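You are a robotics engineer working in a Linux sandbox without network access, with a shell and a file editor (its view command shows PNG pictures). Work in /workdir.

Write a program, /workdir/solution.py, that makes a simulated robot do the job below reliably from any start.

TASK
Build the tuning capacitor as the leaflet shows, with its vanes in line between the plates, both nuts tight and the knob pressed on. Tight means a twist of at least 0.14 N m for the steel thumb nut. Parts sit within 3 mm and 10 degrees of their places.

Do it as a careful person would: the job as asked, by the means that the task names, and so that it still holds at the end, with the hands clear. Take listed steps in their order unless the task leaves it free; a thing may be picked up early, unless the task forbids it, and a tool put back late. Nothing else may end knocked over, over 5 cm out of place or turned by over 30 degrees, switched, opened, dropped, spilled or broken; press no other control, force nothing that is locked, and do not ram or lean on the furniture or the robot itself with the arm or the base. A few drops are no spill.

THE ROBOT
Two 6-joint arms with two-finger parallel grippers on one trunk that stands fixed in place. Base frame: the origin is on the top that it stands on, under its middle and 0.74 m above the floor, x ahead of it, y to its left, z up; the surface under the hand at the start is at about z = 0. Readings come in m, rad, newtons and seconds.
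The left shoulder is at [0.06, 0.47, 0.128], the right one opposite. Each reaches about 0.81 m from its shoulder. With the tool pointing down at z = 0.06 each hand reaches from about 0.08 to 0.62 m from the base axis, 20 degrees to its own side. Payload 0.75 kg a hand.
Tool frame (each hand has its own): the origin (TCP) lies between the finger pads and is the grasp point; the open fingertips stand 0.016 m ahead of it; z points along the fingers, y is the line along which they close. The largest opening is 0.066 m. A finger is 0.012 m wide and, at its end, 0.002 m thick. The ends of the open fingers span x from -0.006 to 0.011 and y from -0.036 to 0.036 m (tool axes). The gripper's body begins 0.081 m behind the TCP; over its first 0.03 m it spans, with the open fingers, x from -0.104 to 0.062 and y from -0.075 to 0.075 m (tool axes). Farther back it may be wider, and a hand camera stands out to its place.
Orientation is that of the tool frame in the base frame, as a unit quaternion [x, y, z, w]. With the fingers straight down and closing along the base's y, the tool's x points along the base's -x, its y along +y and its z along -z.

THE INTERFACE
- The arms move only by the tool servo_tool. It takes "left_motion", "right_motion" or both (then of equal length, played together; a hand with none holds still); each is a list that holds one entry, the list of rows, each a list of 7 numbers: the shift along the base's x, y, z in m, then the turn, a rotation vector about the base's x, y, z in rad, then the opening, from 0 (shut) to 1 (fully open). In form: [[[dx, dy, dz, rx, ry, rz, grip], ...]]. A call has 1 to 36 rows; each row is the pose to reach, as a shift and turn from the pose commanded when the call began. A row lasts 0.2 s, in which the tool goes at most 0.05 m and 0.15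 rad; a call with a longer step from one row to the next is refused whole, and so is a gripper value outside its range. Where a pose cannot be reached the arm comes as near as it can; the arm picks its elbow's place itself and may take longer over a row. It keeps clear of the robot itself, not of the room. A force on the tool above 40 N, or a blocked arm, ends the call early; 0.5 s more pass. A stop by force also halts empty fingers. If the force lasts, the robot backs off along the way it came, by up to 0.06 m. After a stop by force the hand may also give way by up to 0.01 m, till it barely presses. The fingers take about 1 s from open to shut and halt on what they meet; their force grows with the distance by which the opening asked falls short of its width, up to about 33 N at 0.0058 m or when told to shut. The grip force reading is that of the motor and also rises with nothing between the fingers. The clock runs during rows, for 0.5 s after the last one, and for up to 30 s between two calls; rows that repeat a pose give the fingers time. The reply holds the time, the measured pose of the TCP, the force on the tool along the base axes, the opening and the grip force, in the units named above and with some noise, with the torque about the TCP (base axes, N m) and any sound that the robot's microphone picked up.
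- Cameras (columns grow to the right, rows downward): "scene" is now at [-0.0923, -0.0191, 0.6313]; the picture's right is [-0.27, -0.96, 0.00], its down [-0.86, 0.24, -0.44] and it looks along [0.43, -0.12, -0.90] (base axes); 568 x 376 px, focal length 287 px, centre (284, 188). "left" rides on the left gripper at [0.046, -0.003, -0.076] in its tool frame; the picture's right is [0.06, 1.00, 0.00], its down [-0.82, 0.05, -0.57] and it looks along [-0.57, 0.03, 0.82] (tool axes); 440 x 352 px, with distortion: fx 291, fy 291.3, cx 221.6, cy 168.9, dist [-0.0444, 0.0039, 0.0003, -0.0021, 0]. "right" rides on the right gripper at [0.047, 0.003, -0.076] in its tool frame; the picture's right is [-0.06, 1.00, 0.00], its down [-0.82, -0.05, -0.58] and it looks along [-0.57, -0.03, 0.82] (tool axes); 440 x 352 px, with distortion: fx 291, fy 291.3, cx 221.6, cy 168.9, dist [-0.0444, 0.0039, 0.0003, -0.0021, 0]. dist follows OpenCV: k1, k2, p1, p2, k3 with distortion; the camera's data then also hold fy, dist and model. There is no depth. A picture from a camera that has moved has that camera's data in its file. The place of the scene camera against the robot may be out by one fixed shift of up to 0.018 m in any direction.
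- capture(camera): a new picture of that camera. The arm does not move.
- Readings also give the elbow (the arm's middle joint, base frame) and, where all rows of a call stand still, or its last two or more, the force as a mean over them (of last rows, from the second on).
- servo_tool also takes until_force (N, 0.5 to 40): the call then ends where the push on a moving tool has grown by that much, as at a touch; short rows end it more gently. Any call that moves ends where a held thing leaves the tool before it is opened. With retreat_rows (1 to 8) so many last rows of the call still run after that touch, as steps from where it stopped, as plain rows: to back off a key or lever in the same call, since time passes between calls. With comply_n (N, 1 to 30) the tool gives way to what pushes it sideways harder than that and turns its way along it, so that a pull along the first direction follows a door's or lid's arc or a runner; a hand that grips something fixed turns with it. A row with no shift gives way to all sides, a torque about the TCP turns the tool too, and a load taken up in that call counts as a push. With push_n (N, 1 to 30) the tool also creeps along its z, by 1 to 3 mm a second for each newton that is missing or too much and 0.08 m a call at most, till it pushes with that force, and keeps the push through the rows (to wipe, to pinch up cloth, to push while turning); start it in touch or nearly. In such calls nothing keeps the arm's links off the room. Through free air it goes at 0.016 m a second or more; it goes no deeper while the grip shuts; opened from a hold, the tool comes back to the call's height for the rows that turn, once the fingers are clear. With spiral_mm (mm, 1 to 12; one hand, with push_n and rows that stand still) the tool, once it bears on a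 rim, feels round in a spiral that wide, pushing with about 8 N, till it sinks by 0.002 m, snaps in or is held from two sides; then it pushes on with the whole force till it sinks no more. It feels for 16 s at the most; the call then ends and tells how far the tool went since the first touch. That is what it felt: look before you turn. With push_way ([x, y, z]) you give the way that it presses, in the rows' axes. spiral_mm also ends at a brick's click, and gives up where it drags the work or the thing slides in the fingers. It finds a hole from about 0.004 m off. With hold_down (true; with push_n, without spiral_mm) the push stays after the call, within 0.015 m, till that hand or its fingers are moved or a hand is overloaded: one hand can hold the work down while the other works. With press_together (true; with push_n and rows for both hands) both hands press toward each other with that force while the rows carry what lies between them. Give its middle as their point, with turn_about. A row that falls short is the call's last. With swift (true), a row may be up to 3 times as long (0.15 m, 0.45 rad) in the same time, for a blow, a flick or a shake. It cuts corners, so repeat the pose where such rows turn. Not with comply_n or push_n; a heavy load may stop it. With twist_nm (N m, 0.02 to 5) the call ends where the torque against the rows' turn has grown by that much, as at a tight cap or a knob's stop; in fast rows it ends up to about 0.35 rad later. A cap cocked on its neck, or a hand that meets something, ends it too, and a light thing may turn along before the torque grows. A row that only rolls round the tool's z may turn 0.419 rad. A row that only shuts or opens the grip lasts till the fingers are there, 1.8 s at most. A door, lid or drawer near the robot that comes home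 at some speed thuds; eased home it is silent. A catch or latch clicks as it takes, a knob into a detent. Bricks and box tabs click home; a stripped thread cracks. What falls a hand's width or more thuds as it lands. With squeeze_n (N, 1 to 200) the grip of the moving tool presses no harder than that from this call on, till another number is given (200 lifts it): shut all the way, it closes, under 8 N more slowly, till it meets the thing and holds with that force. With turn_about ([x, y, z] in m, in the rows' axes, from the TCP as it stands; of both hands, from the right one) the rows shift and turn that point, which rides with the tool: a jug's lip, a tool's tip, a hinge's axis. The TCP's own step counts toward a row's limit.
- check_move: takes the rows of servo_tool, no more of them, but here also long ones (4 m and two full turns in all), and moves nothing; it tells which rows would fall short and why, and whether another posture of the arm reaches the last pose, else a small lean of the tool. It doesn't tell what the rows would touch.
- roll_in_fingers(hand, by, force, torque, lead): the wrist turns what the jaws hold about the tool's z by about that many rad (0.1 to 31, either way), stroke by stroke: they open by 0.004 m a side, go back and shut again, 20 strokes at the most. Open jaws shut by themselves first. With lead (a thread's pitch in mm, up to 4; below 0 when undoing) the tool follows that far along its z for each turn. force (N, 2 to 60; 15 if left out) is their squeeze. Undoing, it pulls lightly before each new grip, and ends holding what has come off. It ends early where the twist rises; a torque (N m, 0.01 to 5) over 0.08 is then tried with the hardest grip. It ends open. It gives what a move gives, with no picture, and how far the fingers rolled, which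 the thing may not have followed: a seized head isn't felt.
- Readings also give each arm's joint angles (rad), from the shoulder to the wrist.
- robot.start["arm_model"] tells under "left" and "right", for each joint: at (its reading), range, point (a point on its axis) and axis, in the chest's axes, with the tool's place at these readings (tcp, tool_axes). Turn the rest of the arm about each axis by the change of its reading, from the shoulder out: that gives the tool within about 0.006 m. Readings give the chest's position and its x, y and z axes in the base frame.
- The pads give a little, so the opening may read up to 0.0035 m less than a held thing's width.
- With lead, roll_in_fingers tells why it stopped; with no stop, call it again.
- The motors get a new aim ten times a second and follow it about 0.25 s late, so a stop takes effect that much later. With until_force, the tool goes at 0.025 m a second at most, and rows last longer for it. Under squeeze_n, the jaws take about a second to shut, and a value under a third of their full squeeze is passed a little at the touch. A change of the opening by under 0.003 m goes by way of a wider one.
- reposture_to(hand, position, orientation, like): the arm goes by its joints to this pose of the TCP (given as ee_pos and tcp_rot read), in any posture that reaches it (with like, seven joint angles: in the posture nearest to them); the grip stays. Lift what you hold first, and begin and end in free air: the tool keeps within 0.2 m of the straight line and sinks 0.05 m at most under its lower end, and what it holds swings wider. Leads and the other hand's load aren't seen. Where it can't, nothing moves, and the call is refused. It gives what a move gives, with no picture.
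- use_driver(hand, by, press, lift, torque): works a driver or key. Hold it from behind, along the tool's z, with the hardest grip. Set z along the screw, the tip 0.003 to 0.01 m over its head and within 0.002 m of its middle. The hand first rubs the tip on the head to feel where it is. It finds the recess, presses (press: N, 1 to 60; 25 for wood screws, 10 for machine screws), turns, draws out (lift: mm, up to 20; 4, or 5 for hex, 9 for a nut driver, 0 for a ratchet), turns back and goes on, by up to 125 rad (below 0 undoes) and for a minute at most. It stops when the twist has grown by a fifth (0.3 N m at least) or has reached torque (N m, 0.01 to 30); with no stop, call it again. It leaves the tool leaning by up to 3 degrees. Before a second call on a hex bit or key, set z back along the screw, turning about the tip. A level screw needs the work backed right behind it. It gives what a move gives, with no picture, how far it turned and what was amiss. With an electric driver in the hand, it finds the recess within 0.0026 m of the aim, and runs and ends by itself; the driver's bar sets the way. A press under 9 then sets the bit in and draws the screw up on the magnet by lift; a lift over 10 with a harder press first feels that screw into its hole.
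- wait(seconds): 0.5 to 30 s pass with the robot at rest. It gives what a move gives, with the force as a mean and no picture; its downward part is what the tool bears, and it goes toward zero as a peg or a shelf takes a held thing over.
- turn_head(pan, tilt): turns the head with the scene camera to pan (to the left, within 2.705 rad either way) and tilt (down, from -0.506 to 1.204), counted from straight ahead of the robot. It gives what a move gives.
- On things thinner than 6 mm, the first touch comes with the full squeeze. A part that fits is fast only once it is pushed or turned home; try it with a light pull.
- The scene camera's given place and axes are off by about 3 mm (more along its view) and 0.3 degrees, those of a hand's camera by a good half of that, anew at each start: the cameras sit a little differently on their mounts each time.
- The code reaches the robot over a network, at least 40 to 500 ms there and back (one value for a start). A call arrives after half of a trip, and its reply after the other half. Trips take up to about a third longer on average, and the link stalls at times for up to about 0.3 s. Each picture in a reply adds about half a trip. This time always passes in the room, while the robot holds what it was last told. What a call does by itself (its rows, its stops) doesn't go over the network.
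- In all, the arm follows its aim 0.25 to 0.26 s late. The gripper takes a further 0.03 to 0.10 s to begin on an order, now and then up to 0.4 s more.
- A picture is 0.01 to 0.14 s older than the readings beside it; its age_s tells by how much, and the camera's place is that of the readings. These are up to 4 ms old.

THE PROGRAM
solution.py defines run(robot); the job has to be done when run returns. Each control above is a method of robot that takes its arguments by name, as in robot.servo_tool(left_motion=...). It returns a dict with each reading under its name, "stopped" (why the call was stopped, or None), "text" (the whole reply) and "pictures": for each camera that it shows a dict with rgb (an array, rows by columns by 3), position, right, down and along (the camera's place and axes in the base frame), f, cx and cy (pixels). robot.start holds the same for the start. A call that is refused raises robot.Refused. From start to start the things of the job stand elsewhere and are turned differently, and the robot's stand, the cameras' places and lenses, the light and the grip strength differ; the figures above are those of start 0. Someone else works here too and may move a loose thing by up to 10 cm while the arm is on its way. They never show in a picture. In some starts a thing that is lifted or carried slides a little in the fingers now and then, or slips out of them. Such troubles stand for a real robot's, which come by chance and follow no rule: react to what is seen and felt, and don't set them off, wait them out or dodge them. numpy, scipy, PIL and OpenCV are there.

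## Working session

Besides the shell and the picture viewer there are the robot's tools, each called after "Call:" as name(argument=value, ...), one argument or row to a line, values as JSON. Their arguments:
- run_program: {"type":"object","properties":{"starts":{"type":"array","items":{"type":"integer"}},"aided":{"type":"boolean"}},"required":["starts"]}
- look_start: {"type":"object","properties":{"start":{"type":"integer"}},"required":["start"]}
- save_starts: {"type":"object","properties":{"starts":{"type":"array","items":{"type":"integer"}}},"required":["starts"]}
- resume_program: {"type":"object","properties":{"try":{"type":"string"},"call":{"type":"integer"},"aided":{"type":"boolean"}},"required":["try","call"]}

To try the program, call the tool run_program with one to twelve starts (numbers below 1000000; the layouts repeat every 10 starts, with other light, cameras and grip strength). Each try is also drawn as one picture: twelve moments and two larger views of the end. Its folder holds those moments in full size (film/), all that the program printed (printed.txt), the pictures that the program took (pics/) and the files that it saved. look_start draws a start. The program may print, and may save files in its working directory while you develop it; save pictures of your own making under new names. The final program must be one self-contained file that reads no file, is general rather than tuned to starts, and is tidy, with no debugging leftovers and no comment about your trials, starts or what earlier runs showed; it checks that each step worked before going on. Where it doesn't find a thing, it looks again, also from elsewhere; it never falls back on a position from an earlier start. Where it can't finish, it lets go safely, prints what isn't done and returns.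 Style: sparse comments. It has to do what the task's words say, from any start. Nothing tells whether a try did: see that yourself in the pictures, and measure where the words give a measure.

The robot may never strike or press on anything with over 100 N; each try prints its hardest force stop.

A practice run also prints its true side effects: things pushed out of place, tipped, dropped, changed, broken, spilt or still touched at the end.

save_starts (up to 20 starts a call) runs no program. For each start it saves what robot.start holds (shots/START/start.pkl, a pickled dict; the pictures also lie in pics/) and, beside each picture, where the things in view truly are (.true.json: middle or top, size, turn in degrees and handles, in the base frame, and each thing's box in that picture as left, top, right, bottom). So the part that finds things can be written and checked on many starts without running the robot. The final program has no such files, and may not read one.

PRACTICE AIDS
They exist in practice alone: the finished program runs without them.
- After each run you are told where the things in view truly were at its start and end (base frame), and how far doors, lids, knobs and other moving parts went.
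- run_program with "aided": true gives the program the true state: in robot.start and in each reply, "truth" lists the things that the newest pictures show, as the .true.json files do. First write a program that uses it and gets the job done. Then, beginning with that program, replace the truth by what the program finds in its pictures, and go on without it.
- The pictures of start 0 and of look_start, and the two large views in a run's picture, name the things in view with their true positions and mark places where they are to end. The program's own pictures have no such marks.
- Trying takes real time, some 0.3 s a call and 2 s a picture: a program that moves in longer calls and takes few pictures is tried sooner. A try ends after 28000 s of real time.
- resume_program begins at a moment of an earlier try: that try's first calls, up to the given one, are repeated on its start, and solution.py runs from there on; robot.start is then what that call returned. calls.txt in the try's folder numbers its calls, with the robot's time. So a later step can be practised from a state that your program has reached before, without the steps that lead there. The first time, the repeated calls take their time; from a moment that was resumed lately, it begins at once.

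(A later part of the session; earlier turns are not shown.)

```bash
cd /workdir && cat src/30_arm.py
```

```text
# ---------------------------------------------------------------- arms

JOINTS = [0, 1, 3, 4, 5, 6]
FRICTION = np.array([2.2, 16.0, 6.3, 2.5, 3.6, 2.0]) * 1e-3
GIVE = np.array([0.0, 7.1, 3.1, 0.0, 10.0, 0.0]) * 1e-3
SCATTER = np.array([1.0, 2.0, 3.0, 1.5, 2.5, 1.5]) * 1e-3
FULL_OPEN = 0.066
TIPS = shift(2 * MM, 0, 16.5 * MM)


class Chain:
    """Kinematics of one arm as its motors read it."""

    def __init__(self, model, chest):
        self.q0 = np.array(model['at'])[JOINTS]
        self.limits = np.array(model['range'])[JOINTS]
        self.points = act(chest, np.array(model['point'])[JOINTS])
        self.axes = unit(np.array(model['axis'])[JOINTS]) @ chest[:3, :3].T
        self.tip = chest @ pose(Rotation.from_matrix(np.array(model['tool_axes']).T).as_matrix(), model['tcp'])

    def links(self, q):
        R, t, axes, points = np.eye(3), np.zeros(3), [], []
        for axis, point, angle in zip(self.axes, self.points, q - self.q0):
            axes.append(R @ axis)
            points.append(R @ point + t)
            E = turn(axis * angle)
            R, t = R @ E, t + R @ (point - E @ point)
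        return pose(R, t) @ self.tip, np.array(axes), np.array(points)

    def forward(self, q):
        return self.links(q)[0]

    def command(self, q):
        """The pose to ask for so that the joints sag to these readings."""
        _, axes, points = self.links(q)
        upper, whole, fore = (np.cross(points[k] - points[j], axes[j])[2] for j, k in ((1, 2), (1, 4), (2, 4)))
        return self.forward(q - [0, 0.027 * whole + 0.028 * upper, 0.02 * fore, 0, 0, 0])

    def strain(self, q, force, torque):
        """How far the motors' aims lead their joints, for those joints whose torque tells it."""
        _, axes, points = self.links(q)
        return -GIVE * np.r_[np.cross(axes[:3], points[4] - points[:3]) @ np.add(force, [0, 0, 1.4]), axes[3:] @ torque]

    def jacobian(self, q):
        T, axes, points = self.links(q)
        return T, np.vstack([np.cross(axes, T[:3, 3] - points).T, axes.T])

    def inverse(self, goal, q):
        q = np.array(q, float)
        for _ in range(30):
            T, J = self.jacobian(q)
            miss = gap(T, goal)
            if np.abs(miss).max() < 1e-5:
                return q
            step = np.linalg.solve(J.T @ J + 1e-6 * np.eye(6), J.T @ miss)
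            q += step * min(1, 0.5 / np.abs(step).max())
        return None


class Arm:
    """One arm: its calibration, its camera, and moves that make up for the joints' friction."""

    def __init__(self, robot, side):
        self.robot, self.side = robot, side
        start = robot.start
        self.chain = Chain(start['arm_model'][side], pose(np.array(start['chest axes']).T, start['chest position']))
        self.shoulder = self.chain.points[1]
        self.take_over(start)
        self.grip = 1.0
        self.held = None
        self.balance = np.ones(3, np.float32)
        self.nominal = inv(self.chain.tip) @ View(start['pictures'][side]).T
        self.mount, self.looks = self.nominal, 0
        self.hand = inv(self.nominal)
        self.errors = np.zeros(15)

    def read(self, reply):
        q = np.array(reply[self.side + '_joint angles'])[JOINTS]
        T, J = self.chain.jacobian(q)
        miss = np.array(reply[self.side + '_ee_pos']) - T[:3, 3]
        self.q = q + np.linalg.solve(9 * J[:3].T @ J[:3] + np.eye(6), 9 * J[:3].T @ miss)
        self.strain = self.chain.strain(self.q, reply[self.side + '_wrist_force'], reply[self.side + '_torque'])
        self.width = reply[self.side + '_grip_width']
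        self.reply = reply

    def take_over(self, reply):
        """Goes on from wherever a call of the robot's own has left the arm."""
        self.read(reply)
        self.aim = self.q + self.strain

    def bend(self, q, errors):
        """Joint offsets and sag under the arm's weight."""
        lever = self.chain.jacobian(q)[1][2]
        return errors[:6] + np.array([0, errors[6], errors[7], 0, errors[8], 0]) * lever

    def camera(self, q=None, errors=None):
        q, errors = self.q if q is None else q, self.errors if errors is None else errors
        return self.chain.forward(q + self.bend(q, errors)) @ exp6(errors[9:]) @ self.mount

    def tool(self, q=None):
        return self.camera(q) @ self.hand

    def joints(self, tool, near=None):
        """Readings at which the tool truly has this pose, or None."""
        flange = tool @ inv(exp6(self.errors[9:]) @ self.mount @ self.hand)
        if near is None:
            away = tool[:3, 3] - self.shoulder
            heading = np.arctan2(away[1], away[0]) * np.sign(self.chain.axes[0, 2])
            roll = (np.arctan2(away[1], away[0]) - yaw_of(tool @ DOWN)) * np.sign(self.chain.axes[0, 2])
            seed = [heading, 0.3, 1.6, 0, 1.3, wrap(roll)]
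        q = self.chain.inverse(flange, seed if near is None else near)
        if q is None:
            return None
        q = q - self.bend(q - self.errors[:6], self.errors)
        if near is None:
            q[5] = wrap(q[5])
        low, high = self.chain.limits.T
        return q if np.all((q > low + 0.05) & (q < high - 0.05)) and q[2] > 0.35 else None

    def rows(self, aims):
        origin = self.chain.command(self.aim)
        return [[*gap(origin, self.chain.command(aim)).tolist(), float(self.grip)] for aim in aims]

    def follow(self, path, grip=None, rest=0, contact=False, **options):
        """Plays a path of joint readings, each aim set beyond its joint's friction."""
        self.grip = self.grip if grip is None else float(np.clip(grip / FULL_OPEN, 0, 1))
        before, last, lead, aims = self.q, self.q, np.zeros(6), []
        for q in path:
            moving = np.abs(q - last) > np.where(lead == 0, 0.5 * SCATTER, np.where((q - last) * lead > 0, 0, SCATTER))
            lead = np.where(moving, np.sign(q - last) * FRICTION, lead)
            aims = aims or [before + lead]
            last = np.where(moving, q, last)
            aims.append(last + lead)
        aims = aims or [self.aim if contact else before]
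        aims += aims[-1:] * rest
        for first in range(0, len(aims), 36):
            chunk = aims[first:first + 36]
            self.read(self.robot.servo_tool(**{self.side + '_motion': [self.rows(chunk)]}, **options))
            self.aim = chunk[-1]
            if self.reply['stopped']:
                self.take_over(self.reply)
                return False
        if not contact:
            sliding = (lead != 0) & ((GIVE == 0) | (self.strain * lead > 0.6 * lead ** 2))
            late = np.where(sliding, self.q - last, (GIVE > 0) * (self.q + self.strain - self.aim))
            usual = late.clip(-3 * SCATTER, 3 * SCATTER)
            trust = min(0.9, 0.3 + np.linalg.norm((last - before)[:5]))
            self.aim = self.aim + trust * usual + 0.8 * (late - usual)
        return True

    def can(self, path):
        """Whether the robot would follow this path without falling short."""
        picks = np.linspace(0, len(path) - 1, min(len(path), 30)).round().astype(int)
        rows = self.rows([path[i] for i in picks])
        return 'short' not in self.robot.check_move(**{self.side + '_motion': [rows]})['text']

    def line(self, goal, speed=0.2, start=None):
        """Joint path along which the tool goes straight to the goal and eases in."""
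        start = self.q if start is None else start
        here = self.tool(start)
        way = gap(here, goal)
        end = self.joints(goal, start if np.linalg.norm(way[3:]) < 0.5 and np.linalg.norm(way[:3]) < 0.1 else None)
        if end is None:
            raise Trouble(f'the {self.side} arm cannot reach {goal[:3, 3].round(3)}')
        rows = max(np.linalg.norm(way[:3]) / min(0.032, 0.2 * speed), np.linalg.norm(way[3:]) / 0.11,
                   np.abs(end - start).max() / 0.11)
        steps = np.r_[0.5, np.ones(int(rows)), 0.5, 0.25] if rows > 0.6 else np.array([0.7, 0.3])
        path = []
        for t in np.cumsum(steps) / steps.sum():
            guess = start + t * (end - start)
            q = self.joints(pose(self.tool(guess)[:3, :3], here[:3, 3] + t * way[:3]), guess)
            path.append(guess if q is None else q)
        return path

    def route(self, goals, speed=0.2):
        path = []
        for goal in goals:
            path += self.line(goal, speed, path[-1] if path else None)
        return path

    def move(self, *goals, speed=0.2, **options):
        return self.follow(self.route(goals, speed), **options)

    def miss(self, goal, points):
        """The largest sideways miss among these points of the tool."""
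        return np.linalg.norm((act(self.tool(), points) - act(goal, points))[:, :2], axis=1).max()

    def settle(self, goal, points, within, tries=5):
        for _ in range(tries):
            if self.miss(goal, points) < within and abs(self.tool()[2, 3] - goal[2, 3]) < 1.5 * MM:
                break
            self.move(goal, speed=0.06)

    def jaws(self, width, **options):
        self.follow([], grip=width, contact=True, **options)

    def look(self):
        view = View(self.robot.capture(camera=self.side)['pictures'][self.side])
        view.arm, view.width, view.balance = self, self.width, self.balance
        self.looks += 1
        change = log6(inv(self.nominal) @ inv(self.chain.forward(self.q)) @ view.T)
        if np.abs(change).max() < 4e-3:
            self.nominal = self.nominal @ exp6(change / self.looks)
        q = self.chain.inverse(view.T @ inv(self.nominal), self.q)
        view.q = self.q = self.q if q is None else q
        view.T = self.camera(view.q)
        for hull in Fingers(self.width).hulls():
            view.hide(act(self.hand, hull), 3)
        return view

    def find_fingers(self, view):
        view.free[:] = 1
        view.maps = None
        found = search(view, Fingers(view.width), inv(self.nominal), spread(2, 2.5, 0.15, 0.15), 16)
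        for hull in Fingers(view.width).hulls():
            view.hide(act(found.T, hull), 3)
        if found.score > 0.5:
            self.hand, self.mount = found.T, inv(found.T)
        return found.score > 0.5


def hand_hulls(width):
    """Convex pieces of the hand, in the tool's axes."""
    def slab(x0, x1, y0, y1, z):
        return [(x, y, z) for x in (x0, x1) for y in (y0, y1)]
    h = width / 2 / MM
    finger = np.array(slab(-3.5, 8, h, h + 2.2, 16.5) + slab(-28, 24, h + 5, h + 27, -42)
                      + slab(-30, 28, h + 6, h + 29, -58) + slab(-23, 20, h + 6, h + 29, -80))
    boxes = [(-28, 24, 78, -77, -110), (20, 62, 9, -73, -96), (-40, 30, 36, -86, -200), (-116, -40, 33, -95, -150)]
    pieces = [finger, finger * [1, -1, 1]] + [slab(a, b, -y, y, z0) + slab(a, b, -y, y, z1) for a, b, y, z0, z1 in boxes]
    return [np.array(p) * MM for p in pieces]


@lru_cache(maxsize=None)
def hand_shape(millimetres):
    hulls = hand_hulls(millimetres * MM)
    return np.vstack(hulls), [np.unique(ConvexHull(h).equations.round(6), axis=0) for h in hulls]


class Room:
    """Known obstacles, as solids with their poses."""

    def __init__(self, solids):
        self.solids = [(s, inv(T)) for s, T in solids]
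        self.cloud = np.vstack([act(T, s.cloud) for s, T in solids])
        self.known = {}

    def clearance(self, tool, width):
        corners, pieces = hand_shape(round(width / MM))
        corners = act(tool, corners)
        low = corners[corners[:, 2] < 0.15]
        least = min(0.03, corners[:, 2].min())
        for s, back in self.solids if len(low) else ():
            least = min(least, (act(back, low) @ s.normals.T - s.offsets).max(1).min())
        cloud = act(inv(tool), self.cloud[self.cloud[:, 2] > corners[:, 2].min() - 0.03])
        cloud = cloud[np.linalg.norm(cloud[:, :2], axis=1) < 0.2]
        for planes in pieces if len(cloud) else ():
            least = min(least, (cloud @ planes[:, :3].T + planes[:, 3]).max(1).min())
        return least
```

```bash
cd /workdir && cat src/40_parts.py src/50_world.py
```

```text
# ---------------------------------------------------------------- the parts (sizes in mm, z from the underside)

class Kind:
    """A sort of part: its shape, the turn after which it looks alike, and where the fingers take it."""

    def __init__(self, name, solids, period=0.0, width=0, tips=0, grips=None, raised=(0,), extra=(), tint=None):
        self.name, self.period, self.width, self.tint = name, period, width * MM, tint
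        self.upright = self
        self.model = Model(solids)
        self.standing = Model(list(solids) + list(extra))
        corners = self.standing.corners()
        self.radius, self.height = np.linalg.norm(corners[:, :2], axis=1).max(), corners[:, 2].max()
        self.raised = [z * MM for z in raised]
        grips = grips or [(0, 0, yaw) for yaw in np.arange(24) * 15]
        self.grips = [shift(x * MM, y * MM, tips * MM) @ spin(yaw * DEG) @ DOWN @ inv(TIPS) for x, y, yaw in grips]

    def yaws(self, step):
        count = int(self.period * self.radius / step) + 1
        return np.arange(count) * self.period / count


def mirrored(half):
    return [(x, -y) for x, y in half] + half[::-1]


BRASS, WOOD = (33, 58, 0.47, 1.0), (26, 36, 0.3, 0.56)
POSTS = [(11, 56), (11, -56)]
BUSH = (-17, 0)
POST_TOP = 115 * MM
FOOT_BODY = [Solid(box(55, 85), 0, 14, use='tc', step=4), Solid((*BUSH, 11.8), 14, 27.8, [(*BUSH, 4.4)], step=2)]
FOOT_BODY += [Solid((*p, 8.4), 14, 27.9, step=2) for p in POSTS]
RODS = [Solid((*p, 2.85), 28, 113.6, use='s', step=3) for p in POSTS]
RODS += [Solid((*p, 2.0), 113.6, 114.6, use='t') for p in POSTS]
FOOT = Kind('foot', FOOT_BODY, 2 * np.pi, extra=RODS)
BOARD = Kind('board', [Solid(box(160, 290), 0, 9, use='tc', step=12)], np.pi)

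HOLDER = Solid((0, 0, 11.9), 0, 21.2, use='cs')
SHAFT = Kind('shaft', [Solid((0, 0, 8.9), 21.5, 30.5, use='tcs', step=2), Solid(box(3.95, 3.95), 30.5, 76, use='s'),
                       Solid((0, 0, 3.75), 76, 116.2, use='s'), Solid((0, 0, 2.7), 116.2, 118, use='t'),
                       Solid((0, 0, 3.8), 0, 21.5, use='s')],
             np.pi / 2, 8, 60, [(0, 0, yaw) for yaw in (0, 90, 180, 270)],
             extra=[HOLDER], tint=WOOD)
PLATE = Kind('plate', [Solid(mirrored([(-15, 66), (10, 66), (28, 42)]), 0, 2, [(0, 56, 3.3), (0, -56, 3.3)], 'tch', 3)],
             2 * np.pi, 43, -3, [(6.5, y, yaw) for y in (33, -33) for yaw in (90, 270)], (10, 0))
END_PLATE = Kind('end plate', [Solid(mirrored([(-39, 12), (-8, 68), (19, 68)]), 0, 6,
                                     [(0, 56, 4.1), (0, -56, 4.1), (-28, 0, 4.1)], 'tch', 3)],
                 2 * np.pi, 58, -2, [(-10, 0, 90), (-10, 0, 270)], (10, 0))
VANE = Kind('vane', [Solid([(45.8 * np.sin(a), -45.8 * np.cos(a)) for a in np.linspace(0, np.pi, 25)], 0, 2, (), 'tc', 4),
                     Solid((0, 0, 9.8), 2, 16, [box(4.4, 4.4)], 'tcsh', 2)], 2 * np.pi, 20, 5)
SLEEVE = Kind('sleeve', [Solid((0, 0, 6.85), 0, 13.9, [(0, 0, 3.7)], step=1.6)], 0, 14, 4, tint=BRASS)
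NUT = Kind('nut', [Solid((0, 0, 10.6), 0, 14, [(0, 0, 3.6)], 'tcsh', 2)], 0, 22, 4)
KNOB = Kind('knob', [Solid((0, 0, 17.7), 0, 19.8, use='tsb', step=3), Solid((0, 0, 9.9), 22.5, 22.6, use='tc', step=2)],
            0, 36, 5)


def on_its_side(kind):
    solid = kind.model.solids[0][0]
    radius = solid.shape[2]
    lying = Kind('lying ' + kind.name, [(solid, shift(z=radius) @ pitch(np.pi / 2) @ shift(z=-solid.z1 / 2))],
                 np.pi, kind.width / MM, 0, [(0, 0, 0)], tint=kind.tint)
    lying.upright = kind
    return lying


LYING = {kind: on_its_side(kind) for kind in (SLEEVE, NUT)}


# ---------------------------------------------------------------- calibration

class Calibration:
    """A Kalman filter over both arms' errors and the foot's pose, fed by pictures of the foot."""
    ARM = np.r_[0.015, 0.012, 0.012, 0.04, 0.035, 0.035, 0.015, 0.015, 0.1, [0.8 * MM] * 3, [0.003] * 3]
    LOCAL = spread(0.1, 0.12, 0.04, 0.03)

    def __init__(self, arms, foot):
        self.arms, self.foot = arms, foot
        self.restart()

    def block(self, arm):
        first = 15 * self.arms.index(arm)
        return slice(first, first + 15)

    def restart(self):
        self.P = np.diag(np.r_[self.ARM, self.ARM, np.zeros(6)] ** 2)
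        self.P[30:, 30:] = spread(12, 0.3, 0.03, 2)

    def predict(self, view, T):
        """A thing's pose in a hand camera's axes, and how the arm's errors change it."""
        arm = view.arm
        seen = inv(arm.camera(view.q)) @ T
        slope = [log6(inv(seen) @ inv(arm.camera(view.q, arm.errors + d)) @ T) / 1e-5 for d in 1e-5 * np.eye(15)]
        return seen, np.stack(slope, 1)

    def loosen(self, xy, yaw):
        self.P[30:, 30:] += spread(xy, 0, 0, yaw)

    def update(self, view, model, rough=False):
        prior, slope = self.predict(view, self.foot)
        J = np.zeros((6, 36))
        J[:, self.block(view.arm)], J[:, 30:] = slope, np.eye(6)
        S = J @ self.P @ J.T + self.LOCAL
        trials = [inv(prior) @ search(view, FOOT.model, prior, S, 45).T] if rough else [np.eye(4)]
        found = search(view, model, prior, S, 6, trials)
        good = found.score > 0.45 and found.count > 30 and found.cost < 60
        if good:
            gain = self.P @ J.T @ np.linalg.inv(S)
            step = gain @ log6(inv(prior) @ found.T)
            self.P -= gain @ (S - found.cov) @ gain.T
            for arm in self.arms:
                arm.errors = arm.errors + step[self.block(arm)]
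            self.foot = self.foot @ exp6(step[30:])
            block = self.block(view.arm)
            self.P[block, block] += np.diag((0.003 * self.ARM) ** 2)
        view.T = view.arm.camera(view.q)
        return good


# ---------------------------------------------------------------- what lies on the bench

class Item:
    """A part with its pose and that pose's covariance."""

    def __init__(self, kind, T, cov, score=0.0):
        self.kind, self.T, self.cov, self.score = kind, T, cov, score

    def solids(self):
        return self.kind.model.at(self.T)

    def covers(self, point, margin):
        local = act(inv(self.T), [*point[:2], self.T[2, 3]])[:2]
        hull = cv2.convexHull(np.float32(self.kind.standing.corners()[:, :2]))
        return cv2.pointPolygonTest(hull, (float(local[0]), float(local[1])), True) > -margin


class Bench:
    """Finds the foot, the board and the loose parts, and keeps track of what has been built."""
    CEILING = 0.152
    MARGIN = 0.13
    KINDS = [PLATE, END_PLATE, VANE, KNOB, SHAFT, SLEEVE, NUT]

    def __init__(self, robot):
        self.robot = robot
        self.arms = [Arm(robot, 'left'), Arm(robot, 'right')]
        self.items, self.built, self.fixtures = [], [], []
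        self.board = self.calibration = None

    @property
    def foot(self):
        return self.calibration.foot

    def assembly(self):
        return FOOT.standing.at(self.foot) + [s for item in self.built for s in item.kind.model.at(self.foot @ item.T)]

    def room(self, without=None):
        loose = [s for item in self.items if item is not without for s in item.solids()]
        return Room(BOARD.model.at(self.board) + self.assembly() + self.fixtures + loose)

    def beyond_board(self, points):
        local = (np.atleast_2d(points)[:, :2] - self.board[:2, 3]) @ self.board[:2, :2]
        return (np.abs(local) - BOARD.model.corners()[:, :2].max(0)).max(1)

    def grounds(self, point, margin=0.0):
        """The heights of what may be under this point."""
        out = self.beyond_board(point)[0]
        return [z for z, possible in ((BOARD.height, out < margin), (0.0, out >= -margin)) if possible]

    # moves

    def lifted(self, arm, tool):
        points = hand_shape(66)[0]
        if arm.held:
            points = np.vstack([points, act(arm.held.T, arm.held.kind.model.corners())])
        return shift(z=max(0.0, self.CEILING - act(tool, points)[:, 2].min())) @ tool

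    def way(self, arm, goal):
        stops = [self.lifted(arm, arm.tool()), self.lifted(arm, goal), goal]
        return [T for T, before in zip(stops, [arm.tool()] + stops)
                if T is goal or np.abs(gap(before, T)).max() > 3 * MM]

    def travel(self, arm, goal, **options):
        """Goes to a pose over the top of everything, with the other arm out of the way."""
        for other in self.arms:
            if other is not arm:
                self.park(other)
        self.go(arm, *self.way(arm, goal), **options)

    def go(self, arm, *goals, **options):
        if not arm.move(*goals, **options):
            raise Trouble(f'the {arm.side} arm was stopped: {arm.reply["stopped"]}')

    def park(self, arm):
        side = np.sign(arm.shoulder[1])
        goal = pointing_down(arm.shoulder[0] + 0.17, arm.shoulder[1] - 0.09 * side, 0.25, -0.5 * side)
        if np.linalg.norm(gap(arm.tool(), goal)[:3]) > 0.03:
            self.go(arm, *self.way(arm, goal))

    # the first look

    def overview(self):
        for arm in self.arms:
            self.park(arm)
        return View(self.robot.capture(camera='scene')['pictures']['scene'])

    def find_foot(self):
        for pan, tilt in ((-0.15, 1.15), (0.35, 1.0), (-0.6, 1.0)):
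            self.robot.turn_head(pan=pan, tilt=tilt)
            view = self.overview()
            rows = np.vstack([scan(view, FOOT, BOARD.height, (x, y), 0.25, 3 * MM)
                              for x in (0.15, 0.4) for y in (-0.25, 0, 0.25)])
            for _, x, y, yaw in rows[np.argsort(-rows[:, 0])[:3]]:
                prior = inv(view.T) @ shift(x, y, BOARD.height) @ spin(yaw)
                found = fit(view, FOOT.standing, prior, spread(5, 10, 0.3, 3), reaches=(3, 2, 1.5, 1.5))
                if found.score > 0.7:
                    T = view.T @ found.T
                    return shift(T[0, 3], T[1, 3], BOARD.height) @ spin(yaw_of(T))
        raise Trouble('the foot is nowhere to be seen')

    def calibrate(self):
        for arm in self.arms:
            self.park(arm)
            for turn_by in (0.0, 0.6, -0.6):
                if turn_by or arm.width < 0.06:
                    self.go(arm, arm.tool() @ spin(turn_by), grip=FULL_OPEN, rest=4)
                if arm.find_fingers(arm.look()):
                    break
        self.calibration = Calibration(self.arms, self.find_foot())
        views = []
        for arm in self.arms:
            toward = self.foot[:2, 3] - arm.shoulder[:2]
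            heading, side = np.arctan2(toward[1], toward[0]), np.sign(arm.shoulder[1])
            for yaw, back, z, lean in ((0.3, 0.09, 0.2, 0), (1.3, 0.07, 0.17, 0), (-1.3, 0.08, 0.17, 0),
                                       (-0.2, 0.15, 0.175, 0.35), (0, 0.045, 0.165, 0)):
                yaw = heading + side * yaw
                goal = pointing_down(*(self.foot[:2, 3] - back * np.array([np.cos(yaw), np.sin(yaw)])), z, yaw, lean)
                while arm.joints(goal) is None or arm.joints(goal)[2] < 0.7:
                    goal[:2, 3] -= 0.02 * toward
                self.travel(arm, goal)
                views.append(arm.look())
                self.calibration.update(views[-1], FOOT.standing, rough=True)
        self.calibration.restart()
        good = [view.arm for view in views if self.calibration.update(view, FOOT.standing)]
        if any(good.count(arm) < 3 for arm in self.arms):
            raise Trouble('the hand cameras do not show the foot well enough')
        return views

    def foot_model(self):
        return FOOT.standing.behind([s for item in self.built for s in item.kind.model.at(item.T)])

    def scene(self):
        """A picture of the scene camera, its place corrected by where it shows the foot."""
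        view = self.overview()
        found = search(view, self.foot_model(), inv(view.T) @ self.foot, spread(12, 10, 0.15, 0.7), 14)
        if found.score > 0.5:
            view.T = self.foot @ inv(found.T)
        if self.board is None:
            self.find_board(view)
        view.balance = self.white_balance([view])
        return view

    def find_board(self, view):
        prior = inv(view.T) @ self.foot @ shift(z=-BOARD.height)
        found = search(view, BOARD.model, prior, spread(40, 0.5, 0.1, 3), 30, [spin(a * DEG) for a in (0, -4, 4, 90)])
        if found.score < 0.6:
            raise Trouble('the board under the foot is not to be seen')
        T = view.T @ found.T
        self.board = shift(T[0, 3], T[1, 3]) @ spin(yaw_of(T))

    def white_balance(self, views):
        """Colour gains that make the board grey."""
        grid = np.stack(np.meshgrid(*[np.linspace(-0.95, 0.95, 40)] * 2, [1.0]), -1).reshape(-1, 3)
        points = act(self.board, grid * BOARD.model.corners().max(0))
        points = points[np.linalg.norm(points[:, :2] - self.foot[:2, 3], axis=1) > 0.11]
        colours = np.vstack([view.sample(uv[None])[0][view.sees(uv)] for view in views for uv in [view.project(points)]])
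        shares = np.median(colours / colours.mean(1, keepdims=True).clip(1), 0)
        return np.float32(1 / shares)

    # loose parts

    def taken(self, point, others):
        if any(np.linalg.norm(T[:2, 3] - point) < 0.016 for _, T in self.fixtures):
            return True
        return Item(FOOT, self.foot, None).covers(point, 0) or any(item.covers(point, 2 * MM) for item in others)

    def spot(self, view, kind, centre, radius, anywhere=False):
        """Parts of one kind that a picture shows within a circle, the likeliest first."""
        far = view.T[2, 3] > 0.45
        step = (2.5 if kind.radius > 0.03 else 1.5) * MM * (1 if far else 0.65)
        if kind.tint:
            places = blobs(view, kind.tint, 0.018, *((200, 900) if kind is SHAFT else (20, 500)))
            if kind is SHAFT:
                places = places + 9 * MM * unit((places - view.T[:3, 3]) * [1, 1, 0])
            tiles = [(p[:2], 0.024) for p in places if np.linalg.norm(p[:2] - centre) < radius]
        else:
            count = int(2 * radius / 0.15) + 1
            size = 2 * radius / count
            offsets = (np.arange(count) + 0.5) * size - radius
            tiles = [(centre + (x, y), size) for x in offsets for y in offsets]
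        found = []
        for place, size in tiles:
            rim = np.c_[ring(*place, size / 3, 8), np.full(8, 0.015)]
            if self.beyond_board(rim).min() > self.MARGIN or not view.sees(view.project(rim)).any():
                continue
            if far and kind.tint:
                found.append(self.guess(view, kind, place))
                continue
            for form in [kind] + ([LYING[kind]] if kind in LYING and not far else []):
                for ground in self.grounds(place, size / 2):
                    for raised in kind.raised if anywhere or not far else kind.raised[:1]:
                        for merit, x, y, yaw in scan(view, form, ground + raised, place, size, step):
                            if merit > 0.28 and ground in self.grounds(np.array([x, y]), 6 * MM):
                                found.append(self.judge(view, form, shift(x, y, ground + raised) @ spin(yaw), far))
        kept = []
        for item in sorted(found, key=lambda item: -item.score):
            if item.score > (0.85 if far else 0.5) and self.beyond_board(item.T[:2, 3])[0] < self.MARGIN:
                if not any(apart(item.T, other.T) < 0.65 * kind.width + 3 * MM for other in kept):
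                    kept.append(item)
        return kept

    def guess(self, view, kind, place):
        """A part of which only a patch of colour shows."""
        z = self.grounds(place)[0]
        if kind is not SHAFT:
            place = view.on_level(view.project(np.r_[place, 0.018]), z + kind.height / 2)[0]
        return Item(kind, shift(place[0], place[1], z), spread(4, 1, 0.2, 0.1), 0.9)

    def judge(self, view, kind, T, far):
        cov = spread(3, 1.2, 1.0 if kind is SHAFT else 0.25, 8 if kind.period else 0.1)
        model = kind.standing.behind([(s, inv(T) @ own) for s, own in self.fixtures])
        found = fit(view, model, inv(view.T) @ T, cov, reaches=(2, 1.5, 1.5) if far else (3, 2, 1.5, 1.5))
        shown = found.count / max(1, len(shown_edges(model, found.T)))
        return Item(kind, view.T @ found.T, found.cov, found.score * min(1, shown / 0.6))

    def survey(self, kinds, anywhere=False):
        view = self.scene()
        self.items = []
        for kind in [kind for kind in self.KINDS if kind in kinds]:
            for item in self.spot(view, kind, self.board[:2, 3], 0.4, anywhere):
                if not self.taken(item.T[:2, 3], self.items):
                    self.items.append(item)
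```

```bash
cd /workdir && cat src/60_skills.py dev/hooks.py dev/exp4.py dev/exp5.py dev/tools.py dev/build.py dev/show.py
```

```text
# ---------------------------------------------------------------- handling

class Seat:
    """A part's place in the foot's axes, the height at which it meets its rods, and the holes that must line up."""

    def __init__(self, kind, xy, z, entry, holes=((0, 0),)):
        self.kind, self.entry = kind, entry * MM
        self.T = shift(xy[0] * MM, xy[1] * MM, z * MM)
        self.holes = np.array([(x, y, 0) for x, y in holes]) * MM

    def turns(self):
        period = self.kind.period or 15 * DEG
        return [self.T @ spin(yaw) for yaw in np.arange(0, 2 * np.pi - 0.01, period)]


class Handler(Bench):
    """Picks parts up and lowers them onto their rods."""
    STEADY = spread(0.3, 0.15, 0.3, 0.6)
    SLIDING = spread(2.0, 4.0, 4.0, 2.0)

    def opening(self, kind):
        return min(FULL_OPEN, kind.width + (9 if kind.radius < 0.03 else 12) * MM)

    def hand_cost(self, arm, tool, width, room):
        """How awkward a pose of the hand is; None where it cannot be taken."""
        clearance = room.clearance(tool, width)
        if clearance < 0.8 * MM:
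            return None
        joints = [arm.joints(T) for T in (tool, self.lifted(arm, shift(z=0.02) @ tool))]
        if any(q is None for q in joints):
            return None
        corners = act(tool, hand_shape(round(width / MM))[0])
        overhang = max(0.0, self.beyond_board(corners[corners[:, 2] < 0.2]).max(initial=0))
        stretched = max(0.0, 0.8 - min(q[2] for q in joints))
        return 0.5 * max(0.0, 5 - clearance / MM) + overhang / 0.03 + 5 * stretched + max(0.0, abs(joints[0][5]) - 2.2)

    def put_poses(self, arm, seat, in_tool, room):
        """Ways to hold a part in its seat: rows of cost and the part's pose in the foot's axes."""
        options = []
        for T in seat.turns():
            tool = self.foot @ T @ inv(in_tool)
            key = (arm.side, *(tool[:3] * 200).round().ravel())
            if key not in room.known:
                room.known[key] = self.hand_cost(arm, tool, seat.kind.width + 6 * MM, room)
            if room.known[key] is not None:
                options.append((room.known[key] + 0.8 * abs(wrap(yaw_of(inv(self.foot) @ tool @ DOWN))), T))
        return sorted(options, key=lambda option: option[0])

    def clutter(self, view, item, tool):
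        """How much the picture shows of other things where the fingertips would land."""
        half = self.opening(item.kind) / 2
        pad = [(x * MM, side * (half + y * MM), 0.0165) for x in range(-5, 11) for y in range(-2, 6) for side in (1, -1)]
        uv = view.project(act(tool, pad))
        own = cv2.convexHull(np.float32(view.project(act(item.T, item.kind.standing.corners()))))
        uv = uv[view.sees(uv) & [cv2.pointPolygonTest(own, tuple(p), True) < -2.5 for p in uv.tolist()]]
        u, v = np.rint(uv).astype(int).T + 80
        return 8 * np.max([m[v, u] for m in view.edge_maps()], 0).clip(0.25).sum() / len(pad) - 2 * len(uv) / len(pad)

    def plan(self, item, seat, arms, view=None):
        """The best arm and grip, in the part's axes, for taking a part to its seat."""
        room, options = self.room(item), []
        width = self.opening(item.kind)
        for arm in arms:
            for grip in item.kind.grips:
                tool = item.T @ grip
                cost = self.hand_cost(arm, tool, width, room)
                puts = cost is not None and self.put_poses(arm, seat, inv(grip), room)
                if puts:
                    cost += puts[0][0] + 0.3 * abs(arm.joints(tool)[5] - (arm.q[5] if view else 0))
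                    if view is not None and item.kind.radius < 0.03:
                        cost += 3 * self.clutter(view, item, tool)
                    options.append((cost + (arm.side == 'left'), arm, grip))
        for _, arm, grip in sorted(options, key=lambda option: option[0])[:12]:
            if self.possible(arm, item.T @ grip):
                return arm, grip
        return None

    def possible(self, arm, goal):
        try:
            return arm.can(arm.route(self.way(arm, goal)))
        except Trouble:
            return False

    def clear_height(self, poses, width, room):
        """The least rise at which the hand can pass through these poses."""
        between = [pose(A[:3, :3], A[:3, 3] + t * (B - A)[:3, 3])
                   for A, B in zip(poses, poses[1:]) for t in np.linspace(0, 1, 5)]
        rise = 0.0
        while min(room.clearance(shift(z=rise) @ T, width) for T in between) < 7 * MM:
            rise += 8 * MM
        return rise

    def refine(self, view, item):
        item.cov = item.cov + spread(0.25, 0.2, 0.1, 0.1)
        found = search(view, item.kind.standing, inv(view.T) @ item.T, item.cov, 6)
        if found.score > 0.45:
            item.T, item.cov = view.T @ found.T, found.cov
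        return found.score > 0.45

    def approach(self, arm, item, grip):
        """Looks at a part from above and returns it as seen from there, with the picture."""
        tool = self.lifted(arm, item.T @ grip)
        goals = [T for T in (tool @ shift(back) for back in (0.04, 0.02, 0.0)) if self.possible(arm, T)]
        self.travel(arm, (goals or [tool])[0], grip=FULL_OPEN)
        view = arm.look()
        others = [other for other in self.items if other is not item]
        seen = [found for found in self.spot(view, item.kind.upright, item.T[:2, 3], 0.035)
                if not self.taken(found.T[:2, 3], [other for other in others if other.kind.upright is not item.kind.upright])]
        self.items = others
        if not seen:
            return None, view
        found = min(seen, key=lambda found: apart(found.T, item.T) / 0.05 - found.score)
        self.items = [other for other in others if apart(other.T, found.T) > 8 * MM] + [found]
        return found, view

    def grasp(self, arm, item, grip):
        """Measures the part from near by and closes the fingers on it."""
        kind = item.kind
        above = shift(z=kind.height + 0.012 - (grip @ TIPS)[2, 3]) @ item.T @ grip
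        near = above @ shift(-0.022 if kind.radius < 0.03 else 0.015)
        if arm.joints(near) is None:
            near = above
        rise = shift(z=self.clear_height([near, above], FULL_OPEN, self.room(item)))
        self.travel(arm, rise @ near)
        if not self.refine(arm.look(), item):
            return False
        self.go(arm, rise @ shift(z=kind.height + 0.012 - (grip @ TIPS)[2, 3]) @ item.T @ grip)
        if not self.refine(arm.look(), item):
            return False
        tool, tips = item.T @ grip, [TIPS[:3, 3]]
        over = shift(z=min(kind.height, 0.03) + 0.004 - min((grip @ TIPS)[2, 3], 0.02)) @ tool
        if kind is SHAFT:
            over = shift(z=0.03) @ tool
        self.go(arm, over, grip=self.opening(kind), rest=2)
        arm.settle(over, tips, 1.0 * MM)
        self.go(arm, tool, speed=0.08)
        if arm.tool()[2, 3] - tool[2, 3] > 4.5 * MM:
            return False
        arm.settle(tool, tips, 1.2 * MM, 3)
        arm.jaws(0)
        if abs(arm.width + 1.5 * MM - kind.width) > 3.5 * MM:
            return False
        arm.held = Item(kind, inv(arm.tool()) @ item.T, None)
        arm.held.T[1, 3] = inv(grip)[1, 3]
        self.items.remove(item)
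        self.regard(arm, spread(0.8, 0.25, 0.5, 2 if kind.period else 0.1))
        return True

    def regard(self, arm, cov=None):
        """Looks how the part lies in the fingers; returns the picture with that part masked."""
        view, held = arm.look(), arm.held
        prior = arm.hand @ held.T
        found = search(view, held.kind.model, prior, self.STEADY if cov is None else cov, 2)
        held.T, held.score = inv(arm.hand) @ found.T, found.score
        for solid, T in held.kind.model.at(found.T):
            view.hide(act(T, solid.corners()), 3)
        return view

    def pick(self, seat):
        """Takes up a part for this seat; returns the arm that holds it."""
        side = np.sign(seat.T[1, 3])
        for _ in range(4):
            items = [item for item in self.items if item.kind.upright is seat.kind]
            for item in sorted(items, key=lambda item: -round(item.score, 1) - 0.1 * side * item.T[1, 3]):
                choice = self.plan(item, seat, self.arms)
                if choice:
                    break
            else:
                raise Trouble(f'no {seat.kind.name} can be taken')
            arm = choice[0]
            item, view = self.approach(arm, item, choice[1])
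            choice = item and item.kind is seat.kind and self.plan(item, seat, [arm], view)
            if choice and self.grasp(arm, item, choice[1]):
                if seat.kind is SHAFT:
                    self.fixtures.append((HOLDER, item.T))
                    self.go(arm, shift(z=0.035) @ arm.tool(), speed=0.08)
                self.go(arm, self.lifted(arm, arm.tool()))
                return arm
            if item in self.items:
                self.items.remove(item)
            self.let_go(arm, self.opening(seat.kind))
        raise Trouble(f'the {seat.kind.name} could not be picked up')

    def let_go(self, arm, width):
        arm.jaws(width)
        arm.held = None
        self.go(arm, self.lifted(arm, arm.tool()))

    def insert(self, arm, seat):
        """Lowers the held part over its rods and down to its seat."""
        place = self.put_poses(arm, seat, arm.held.T, self.room())[0][1]

        def goal(z):
            return self.foot @ shift(z=z - place[2, 3]) @ place @ inv(arm.held.T)

        def height():
            return (inv(self.foot) @ arm.tool() @ arm.held.T)[2, 3]

        self.travel(arm, goal(seat.entry + 0.022))
        self.calibration.update(self.regard(arm), self.foot_model())
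        self.go(arm, goal(seat.entry + 0.004), speed=0.08)
        self.calibration.update(self.regard(arm), self.foot_model())
        for attempt in range(4):
            arm.settle(goal(seat.entry + 0.003), act(arm.held.T, seat.holes), 0.4 * MM, 7)
            z = seat.entry - 0.008
            self.go(arm, goal(z), speed=0.03, contact=True)
            self.regard(arm)
            if height() - z < 4.5 * MM:
                break
            self.go(arm, goal(seat.entry + 0.004), speed=0.05, contact=True)
        else:
            raise Trouble(f'the {seat.kind.name} does not go on')
        while z > place[2, 3] + 0.001:
            z = max(z - 0.022, place[2, 3])
            self.go(arm, goal(z), speed=0.06, contact=True)
            self.regard(arm)
            if height() - z > 6 * MM:
                raise Trouble(f'the {seat.kind.name} sticks')
        self.let_go(arm, seat.kind.width + 6 * MM)
        self.built.append(Item(seat.kind, place, None))


def seats():
    pair = [(0, 56), (0, -56)]
    steps = [Seat(SHAFT, BUSH, 6.5, 28)]
    for level in range(4):
        z = 28 + 16 * level
        steps.append(Seat(PLATE, (11, 0), z, 115, pair))
        if level < 3:
            steps.append(Seat(VANE, BUSH, z + 8.5, 124.5))
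        steps += [Seat(SLEEVE, post, z + 2, 115) for post in POSTS]
    steps.append(Seat(END_PLATE, (11, 0), 92, 124.5, pair + [(-28, 0)]))
    return steps + [Seat(NUT, post, 98, 115) for post in POSTS] + [Seat(KNOB, BUSH, 108, 124.5)]
import pickle, time, sys, traceback
DEV = dict(views=[], moves=[], T0=time.time(), calls=0, t=0, marks=[])
np.set_printoptions(precision=2, suppress=True, linewidth=200)
def say(*a): print('[%d %ds]' % (DEV['calls'], DEV['t']), *a)
def _wrap_robot(robot):
    class W:
        Refused = robot.Refused
        start = robot.start
        def __getattr__(self, name):
            f = getattr(robot, name)
            def g(**kw):
                DEV['calls'] += 1
                r = f(**kw)
                DEV['t'] = r.get('t', DEV.get('t'))
                if name not in ('capture', 'check_move'): DEV.setdefault('raw', []).append(dict(call=DEV['calls'], name=name, kw=kw, tag=DEV.get('tag'), r={k: v for k, v in r.items() if k not in ('pictures', 'text', 'truth')}))
                extra = [l for l in r['text'].split('\n') if any(w in l for w in ('sound', 'heard', 'click', 'thud', 'crack'))]
                if r.get('stopped') or extra: say('!!', name, r.get('stopped'), extra)
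                if name == 'check_move' and ('short' in r['text'] or not DEV.get('cm')): DEV['cm'] = 1; say('check', r['text'][:110])
                if name == 'roll_in_fingers' or 'push_n' in kw or 'twist_nm' in kw: say(name, [l for l in r['text'].split('\n') if not l.startswith(('left_', 'right_', 'chest', 'head', 't:'))])
                if name == 'capture' and kw['camera'] == 'scene': _keep(View(r['pictures']['scene']), None)
                return r
            return g
    return W()
def _keep(v, arm):
    v.rec = dict(png=cv2.imencode('.png', v.rgb)[1], f=v.f, c=v.c, dist=v.dist, T=v.T, call=DEV['calls'], tag=DEV.get('tag'), fits=[], side='scene', hand=None, id=len(DEV['views']))
    if arm: v.rec.update(q=v.q, side=arm.side, width=v.width, hand=arm.hand, balance=arm.balance)
    DEV['views'].append(v.rec)
def _hook(cls, name):
    def deco(g):
        f = getattr(cls, name)
        setattr(cls, name, lambda self, *a, **k: g(f, self, *a, **k))
    return deco
def _mark(view, label, model, T, score):
    if hasattr(view, 'rec'):
        E = shown_edges(model, T); uv, _, ok = across(view, T, E)
        view.rec['fits'].append(dict(label=label, T=T, score=score, uv=np.float32(uv[ok])))
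@_hook(Arm, 'look')
def _(f, self):
    v = f(self); _keep(v, self); DEV['view'] = v
    return v
@_hook(Arm, 'follow')
def _(f, self, path, *a, **kw):
    q0, aim0 = self.q, self.aim
    r = f(self, path, *a, **kw)
    F = np.array(self.reply[self.side + '_wrist_force'])
    if len(path):
        miss = gap(self.tool(path[-1]), self.tool())
        DEV['moves'].append(dict(side=self.side, q0=q0, aim0=aim0, path=np.array(path), q=self.q, aim=self.aim, miss=miss, F=F, call=DEV['calls'], tag=DEV.get('tag'), kw=kw))
        if kw.get('contact') or np.abs(miss[:3]).max() > .005: say('   move z %.1f miss' % (self.tool()[2, 3] * 1e3), miss * 1e3, 'F', F)
    else: say('   jaws %.1f' % (self.width * 1e3), 'force', self.reply[self.side + '_gripper_force'])
    return r
@_hook(Arm, 'settle')
def _(f, self, goal, points, *a, **k):
    n = DEV['calls']; f(self, goal, points, *a, **k)
    say('   settle n=%d miss %.2f dz %.1f' % (DEV['calls'] - n, self.miss(goal, points) * 1e3, (self.tool()[2, 3] - goal[2, 3]) * 1e3))
_search = search
def search(*a, **k):
    DEV['found'] = _search(*a, **k); return DEV['found']
@_hook(Calibration, 'update')
def _(f, self, view, model, *a, **k):
    before = inv(view.arm.camera(view.q)) @ self.foot
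    r = f(self, view, model, *a, **k); F = DEV['found']; _mark(view, 'foot', model, F.T, F.score)
    say('  cal v%d' % view.rec['id'], r, '%.2f n%d cost %.1f' % (F.score, F.count, F.cost), 'top moved', (act(inv(before) @ F.T, [0.011, 0, .115]) - [0.011, 0, .115]) * 1e3)
    return r
@_hook(Handler, 'refine')
def _(f, self, view, item):
    T0 = item.T; r = f(self, view, item); F = DEV['found']; _mark(view, item.kind.name, item.kind.standing, F.T, F.score)
    say('  refine v%d' % view.rec['id'], '%.2f n%d' % (F.score, F.count), item.T[:3, 3] * 1e3, 'by', log6(inv(T0) @ item.T) * 1e3)
    return r
@_hook(Handler, 'approach')
def _(f, self, arm, item, grip):
    r, view = f(self, arm, item, grip)
    if r: _mark(view, r.kind.name, r.kind.standing, inv(view.T) @ r.T, r.score)
    say('  approach v%d' % view.rec['id'], arm.side, item.T[:3, 3] * 1e3, r and (r.kind.name, round(r.score, 2), r.T[:3, 3] * 1e3, round(yaw_of(r.T) / DEG)))
    return r, view
@_hook(Handler, 'regard')
def _(f, self, arm, *a, **k):
    T0 = arm.held.T; view = f(self, arm, *a, **k); h = arm.held
    if h:
        free = view.free; view.free = np.ones_like(free); _mark(view, 'held', h.kind.model, arm.hand @ h.T, h.score); view.free = free
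        say('  held v%d %.2f w%.1f' % (view.rec['id'], h.score, arm.width * 1e3), 'at', h.T[:3, 3] * 1e3, 'by', gap(T0, h.T) * 1e3, 'in foot', (inv(self.foot) @ arm.tool() @ h.T)[:3, 3] * 1e3)
    return view
@_hook(Bench, 'survey')
def _(f, self, *a, **k):
    f(self, *a, **k); say('survey', *['%s(%d,%d,%.2f)' % (i.kind.name, *i.T[:2, 3] * 1e3, i.score) for i in self.items])
def dump(**extra):
    DEV.update(extra)
    pickle.dump({k: v for k, v in DEV.items() if k not in ('view', 'found')}, open('log.pkl', 'wb'))
def run(robot):
    robot = _wrap_robot(robot)
    try: go(robot)
    except Exception: traceback.print_exc(file=sys.stdout)
    finally: dump(); print('real', time.time() - DEV['T0'], 'cpu', time.process_time()); print('\n' * 1500)
def go(robot):
    f = round(robot.start['pictures']['scene']['f'])
    h = Handler(robot)
    views = h.calibrate()
    say(log6(h.foot) * 1e3, *[a.errors * 1e3 for a in h.arms])
    h.survey(h.KINDS)
    for arm in h.arms: arm.balance = h.white_balance([v for v in views if v.arm is arm])
    S = seats()
    todo = {287: S[:3], 281: [S[1], S[3], S[4]], 247: [Seat(SLEEVE, POSTS[0], 28, 115), Seat(SLEEVE, POSTS[1], 28, 115), Seat(END_PLATE, (11, 0), 92, 115, [(0, 56), (0, -56)])], 228: [S[0], S[2], S[6]]}[f]
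    for seat in todo:
        DEV['tag'] = seat.kind.name; say('STEP', seat.kind.name)
        arm = h.pick(seat)
        h.insert(arm, seat)
        h.go(arm, arm.tool() @ shift(.03), grip=FULL_OPEN); h.calibration.update(arm.look(), h.foot_model())
def run(robot):
    robot = _wrap_robot(robot)
    try: go(robot)
    except Exception: traceback.print_exc(file=sys.stdout)
    finally: dump(); print('\n' * 1500)
def go(robot):
    f = round(robot.start['pictures']['scene']['f'])
    h = Handler(robot)
    h.calibrate()
    L, R = h.arms
    arm = L if f in (287, 281) else R
    grip = PLATE.grips[0]
    for g in PLATE.grips[:2]:
        if arm.joints(h.foot @ shift(.011, 0, .05) @ g) is not None and abs(arm.joints(h.foot @ shift(.011, 0, .05) @ g)[5]) < 1.5: grip = g
    def goal(z): return h.foot @ shift(.011, 0, z * MM) @ grip
    if arm is R:
        def goal(z): return h.foot @ pointing_down(.011, -.02, z * MM, 0)
    DEV['tag'] = 'go'
    h.travel(arm, goal(135), grip=0.049, rest=3)
    for rep in range(2):
        DEV['tag'] = 'down'
        for z in range(120, 40, -15): arm.move(goal(z), speed=.06, contact=True, rest=3 * rep)
        DEV['tag'] = 'up'
        for z in range(60, 140, 15): arm.move(goal(z), speed=.06, contact=True, rest=3 * rep)
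    arm.move(goal(170))
    for j, size in enumerate((2, 8, 4, 3, 3, 3)):
        DEV['tag'] = 'j%d' % j
        for d in [1] * 7 + [-1] * 7:
            aim = arm.aim + np.eye(6)[j] * d * size * 1e-3
            arm.read(robot.servo_tool(**{arm.side + '_motion': [arm.rows([aim] * 4)]})); arm.aim = aim
    DEV['tag'] = 'far'
    for x, y, z, yaw in ((.1, .15, .2, 0), (.35, .1, .2, 1), (.2, .3, .2, -1), (.2, -.1, .2, 0), (.1, .15, .2, 0), (.2, -.1, .2, 0)):
        s = 1 if arm is L else -1
        arm.move(pointing_down(x, y * s, z, yaw - s * 1.2), rest=3)
        for dz in (.02, -.02): arm.move(shift(z=dz) @ arm.tool(), rest=3)
import sys,pickle,glob,os; sys.path.insert(0,'/workdir/dev')
exec(''.join(open(f).read() for f in sorted(glob.glob('/workdir/src/*.py'))))
from mont import mont
np.set_printoptions(precision=2,suppress=True,linewidth=190)
def draw(v,model,T,s=2,im=None,col=(255,0,255)):
    if im is None:
        im=(255*(v.rgb/255.)**0.75).astype(np.uint8)
        im=cv2.resize(im,None,fx=s,fy=s,interpolation=cv2.INTER_CUBIC)
    E=shown_edges(model,T); uv,n,ok=across(v,T,E)
    for p in uv[ok]: cv2.circle(im,tuple(int(x) for x in np.rint((p+0.5)*s-0.5)),1 if s>2 else 0,col,-1)
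    return im
def view_of(d):
    T=d['T']
    v=View(dict(rgb=cv2.imdecode(d['png'],1),f=d['f'][0],fy=d['f'][1],cx=d['c'][0]+.5,cy=d['c'][1]+.5,dist=d['dist'],right=T[:3,0],down=T[:3,1],along=T[:3,2],position=T[:3,3]))
    v.__dict__.update({k:d[k] for k in d if k not in('png','f','c','dist','T')})
    if 'hand' in d and d['hand'] is not None:
        for hull in Fingers(d['width']).hulls(): v.hide(act(d['hand'],hull),3)
    return v
def load(run):
    D=pickle.load(open(glob.glob('/workdir/runs/%s/log.pkl'%run)[0],'rb')); return D
def rect(v,T,a,b,s=5,grid=10):
    xs,ys=np.meshgrid(np.arange(-a,a,1/s),np.arange(b,-b,-1/s))
    uv=v.project(act(T,np.stack([xs,ys,0*xs],-1)*MM))
    im=(255*(v.sample(uv).clip(0,255)/255.)**.7).astype(np.uint8)
    for k in range(-int(a//grid),int(a//grid)+1):
        for j in range(-int(b//grid),int(b//grid)+1):
            cv2.circle(im,(int((k*grid+a)*s),int((b-j*grid)*s)),2 if k==0 or j==0 else 1,(0,255,0),-1)
    return im
def bundle(make,p0,views,Tws,sig=None,its=(5,3,2,1.5,1.5,1.5),loc=None,show=True):
    """views: list of lists (one per world pose)."""
    names=list(p0); p=np.array([p0[k] for k in names],float); p00=p.copy()
    sig=np.array([(sig or {}).get(k,1.0) for k in names])
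    loc=np.sqrt(np.diag(spread(.25,.25,.15,.15) if loc is None else loc))
    flat=[(g,v) for g,vs in enumerate(views) for v in vs]
    Tws=list(Tws); dl=np.zeros((len(flat),6)); n=len(p); G=len(Tws); N=n+6*G+6*len(flat)
    for reach in its:
        M=make(**dict(zip(names,p))); Ms=[make(**dict(zip(names,p+1e-3*e))) for e in np.eye(n)]
        H=np.zeros((N,N)); b=np.zeros(N); res=[]
        for k,(g,v) in enumerate(flat):
            T=inv(v.T)@Tws[g]@exp6(dl[k]); eye=inv(T)[:3,3]
            A=M.edges(eye); on=A[:,6]>0; uv,nr,ok=across(v,T,A); on&=ok
            if on.sum()<5: continue
            f,w=find_edges(v,uv[on],nr[on],reach); r=((f-uv[on])*nr[on]).sum(1)
            J=np.zeros((on.sum(),N))
            for i,m in enumerate(Ms):
                B=m.edges(eye)
                if len(B)==len(A): J[:,i]=((v.px(act(T,B[on,:3]))-uv[on])*nr[on]).sum(1)/1e-3
            for i,d in enumerate(np.eye(6)*1e-5):
                J[:,n+6*g+i]=J[:,n+6*G+6*k+i]=((v.px(act(T@exp6(d),A[on,:3]))-uv[on])*nr[on]).sum(1)/1e-5
            u=w/(1+(r/max(.35,reach/4))**2)/.4
            H+=(J.T*u)@J; b+=J.T@(u*r); res.append((w*(abs(r)<.8)).mean())
        W=np.r_[sig**-2,np.tile(np.r_[[.02]*3,.003,.003,.1]**-2,G),np.tile(loc**-2,len(flat))]
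        b-=W*np.r_[p-p00,np.zeros(6*G),dl.ravel()]; H+=np.diag(W)
        x=np.linalg.solve(H,b); p+=x[:n]; dl+=x[n+6*G:].reshape(-1,6)
        Tws=[T@exp6(x[n+6*g:n+6*g+6]) for g,T in enumerate(Tws)]
    sd=np.sqrt(np.diag(np.linalg.inv(H)))[:n]
    if show:
        print(' '.join('%s=%.2f(%.2f)'%t for t in zip(names,p,sd))); print('scores',np.array(res)); print('poses',[log6(T)*1e3 for T in Tws]); print('local rms',dl.std(0)*1e3)
    M=make(**dict(zip(names,p)))
    return M,[(v,inv(v.T)@Tws[g]@exp6(dl[k])) for k,(g,v) in enumerate(flat)]
def crop(v,M,T,s=4,half=60):
    im=draw(v,M,T,s); c=v.px(act(T,M.corners())).mean(0)
    im=np.pad(im,((half*s,half*s),(half*s,half*s),(0,0))); x,y=(c.clip(0,[v.w,v.h])*s).astype(int)
    return im[y:y+2*half*s,x:x+2*half*s]
def show(run,ids,s=1.5,cols=3,marks=True):
    D=load(run) if isinstance(run,str) else run; ims=[]
    for i in ids:
        d=D['views'][i]; im=(255*(cv2.imdecode(d['png'],1)/255.)**.8).astype(np.uint8)
        im=cv2.resize(im,None,fx=s,fy=s,interpolation=cv2.INTER_CUBIC)
        for F in d['fits'] if marks else ():
            for p in F['uv']: cv2.circle(im,tuple(int(x) for x in np.rint((p+.5)*s-.5)),0 if s<2.5 else 1,(255,0,255) if F['label']=='held' else (0,255,0),-1)
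        cv2.putText(im,'v%d %s'%(i,d['tag']),(5,16),0,.55,(255,255,0),1); ims.append(im)
    h=max(i.shape[0] for i in ims); w=max(i.shape[1] for i in ims)
    ims=[np.pad(i,((0,h-i.shape[0]),(0,w-i.shape[1]),(0,0))) for i in ims]; ims+=[ims[0]*0]*(-len(ims)%cols)
    cv2.imwrite('/tmp/m.png',np.vstack([np.hstack(ims[k:k+cols]) for k in range(0,len(ims),cols)])[...,::-1])
import sys,glob
src=''.join(open(f).read() for f in sorted(glob.glob('/workdir/src/*.py')))
open('/workdir/dev/lib.py','w').write(src)
open('/workdir/solution.py','w').write(src+''.join('\n\n'+open(f).read() for f in sys.argv[1:]))
exec(open('/workdir/dev/tools.py').read())
a=sys.argv; show(a[1],[int(x) for x in a[2].split(',')],float(a[3]) if len(a)>3 else 1.2,int(a[4]) if len(a)>4 else 3, len(a)<6)
```

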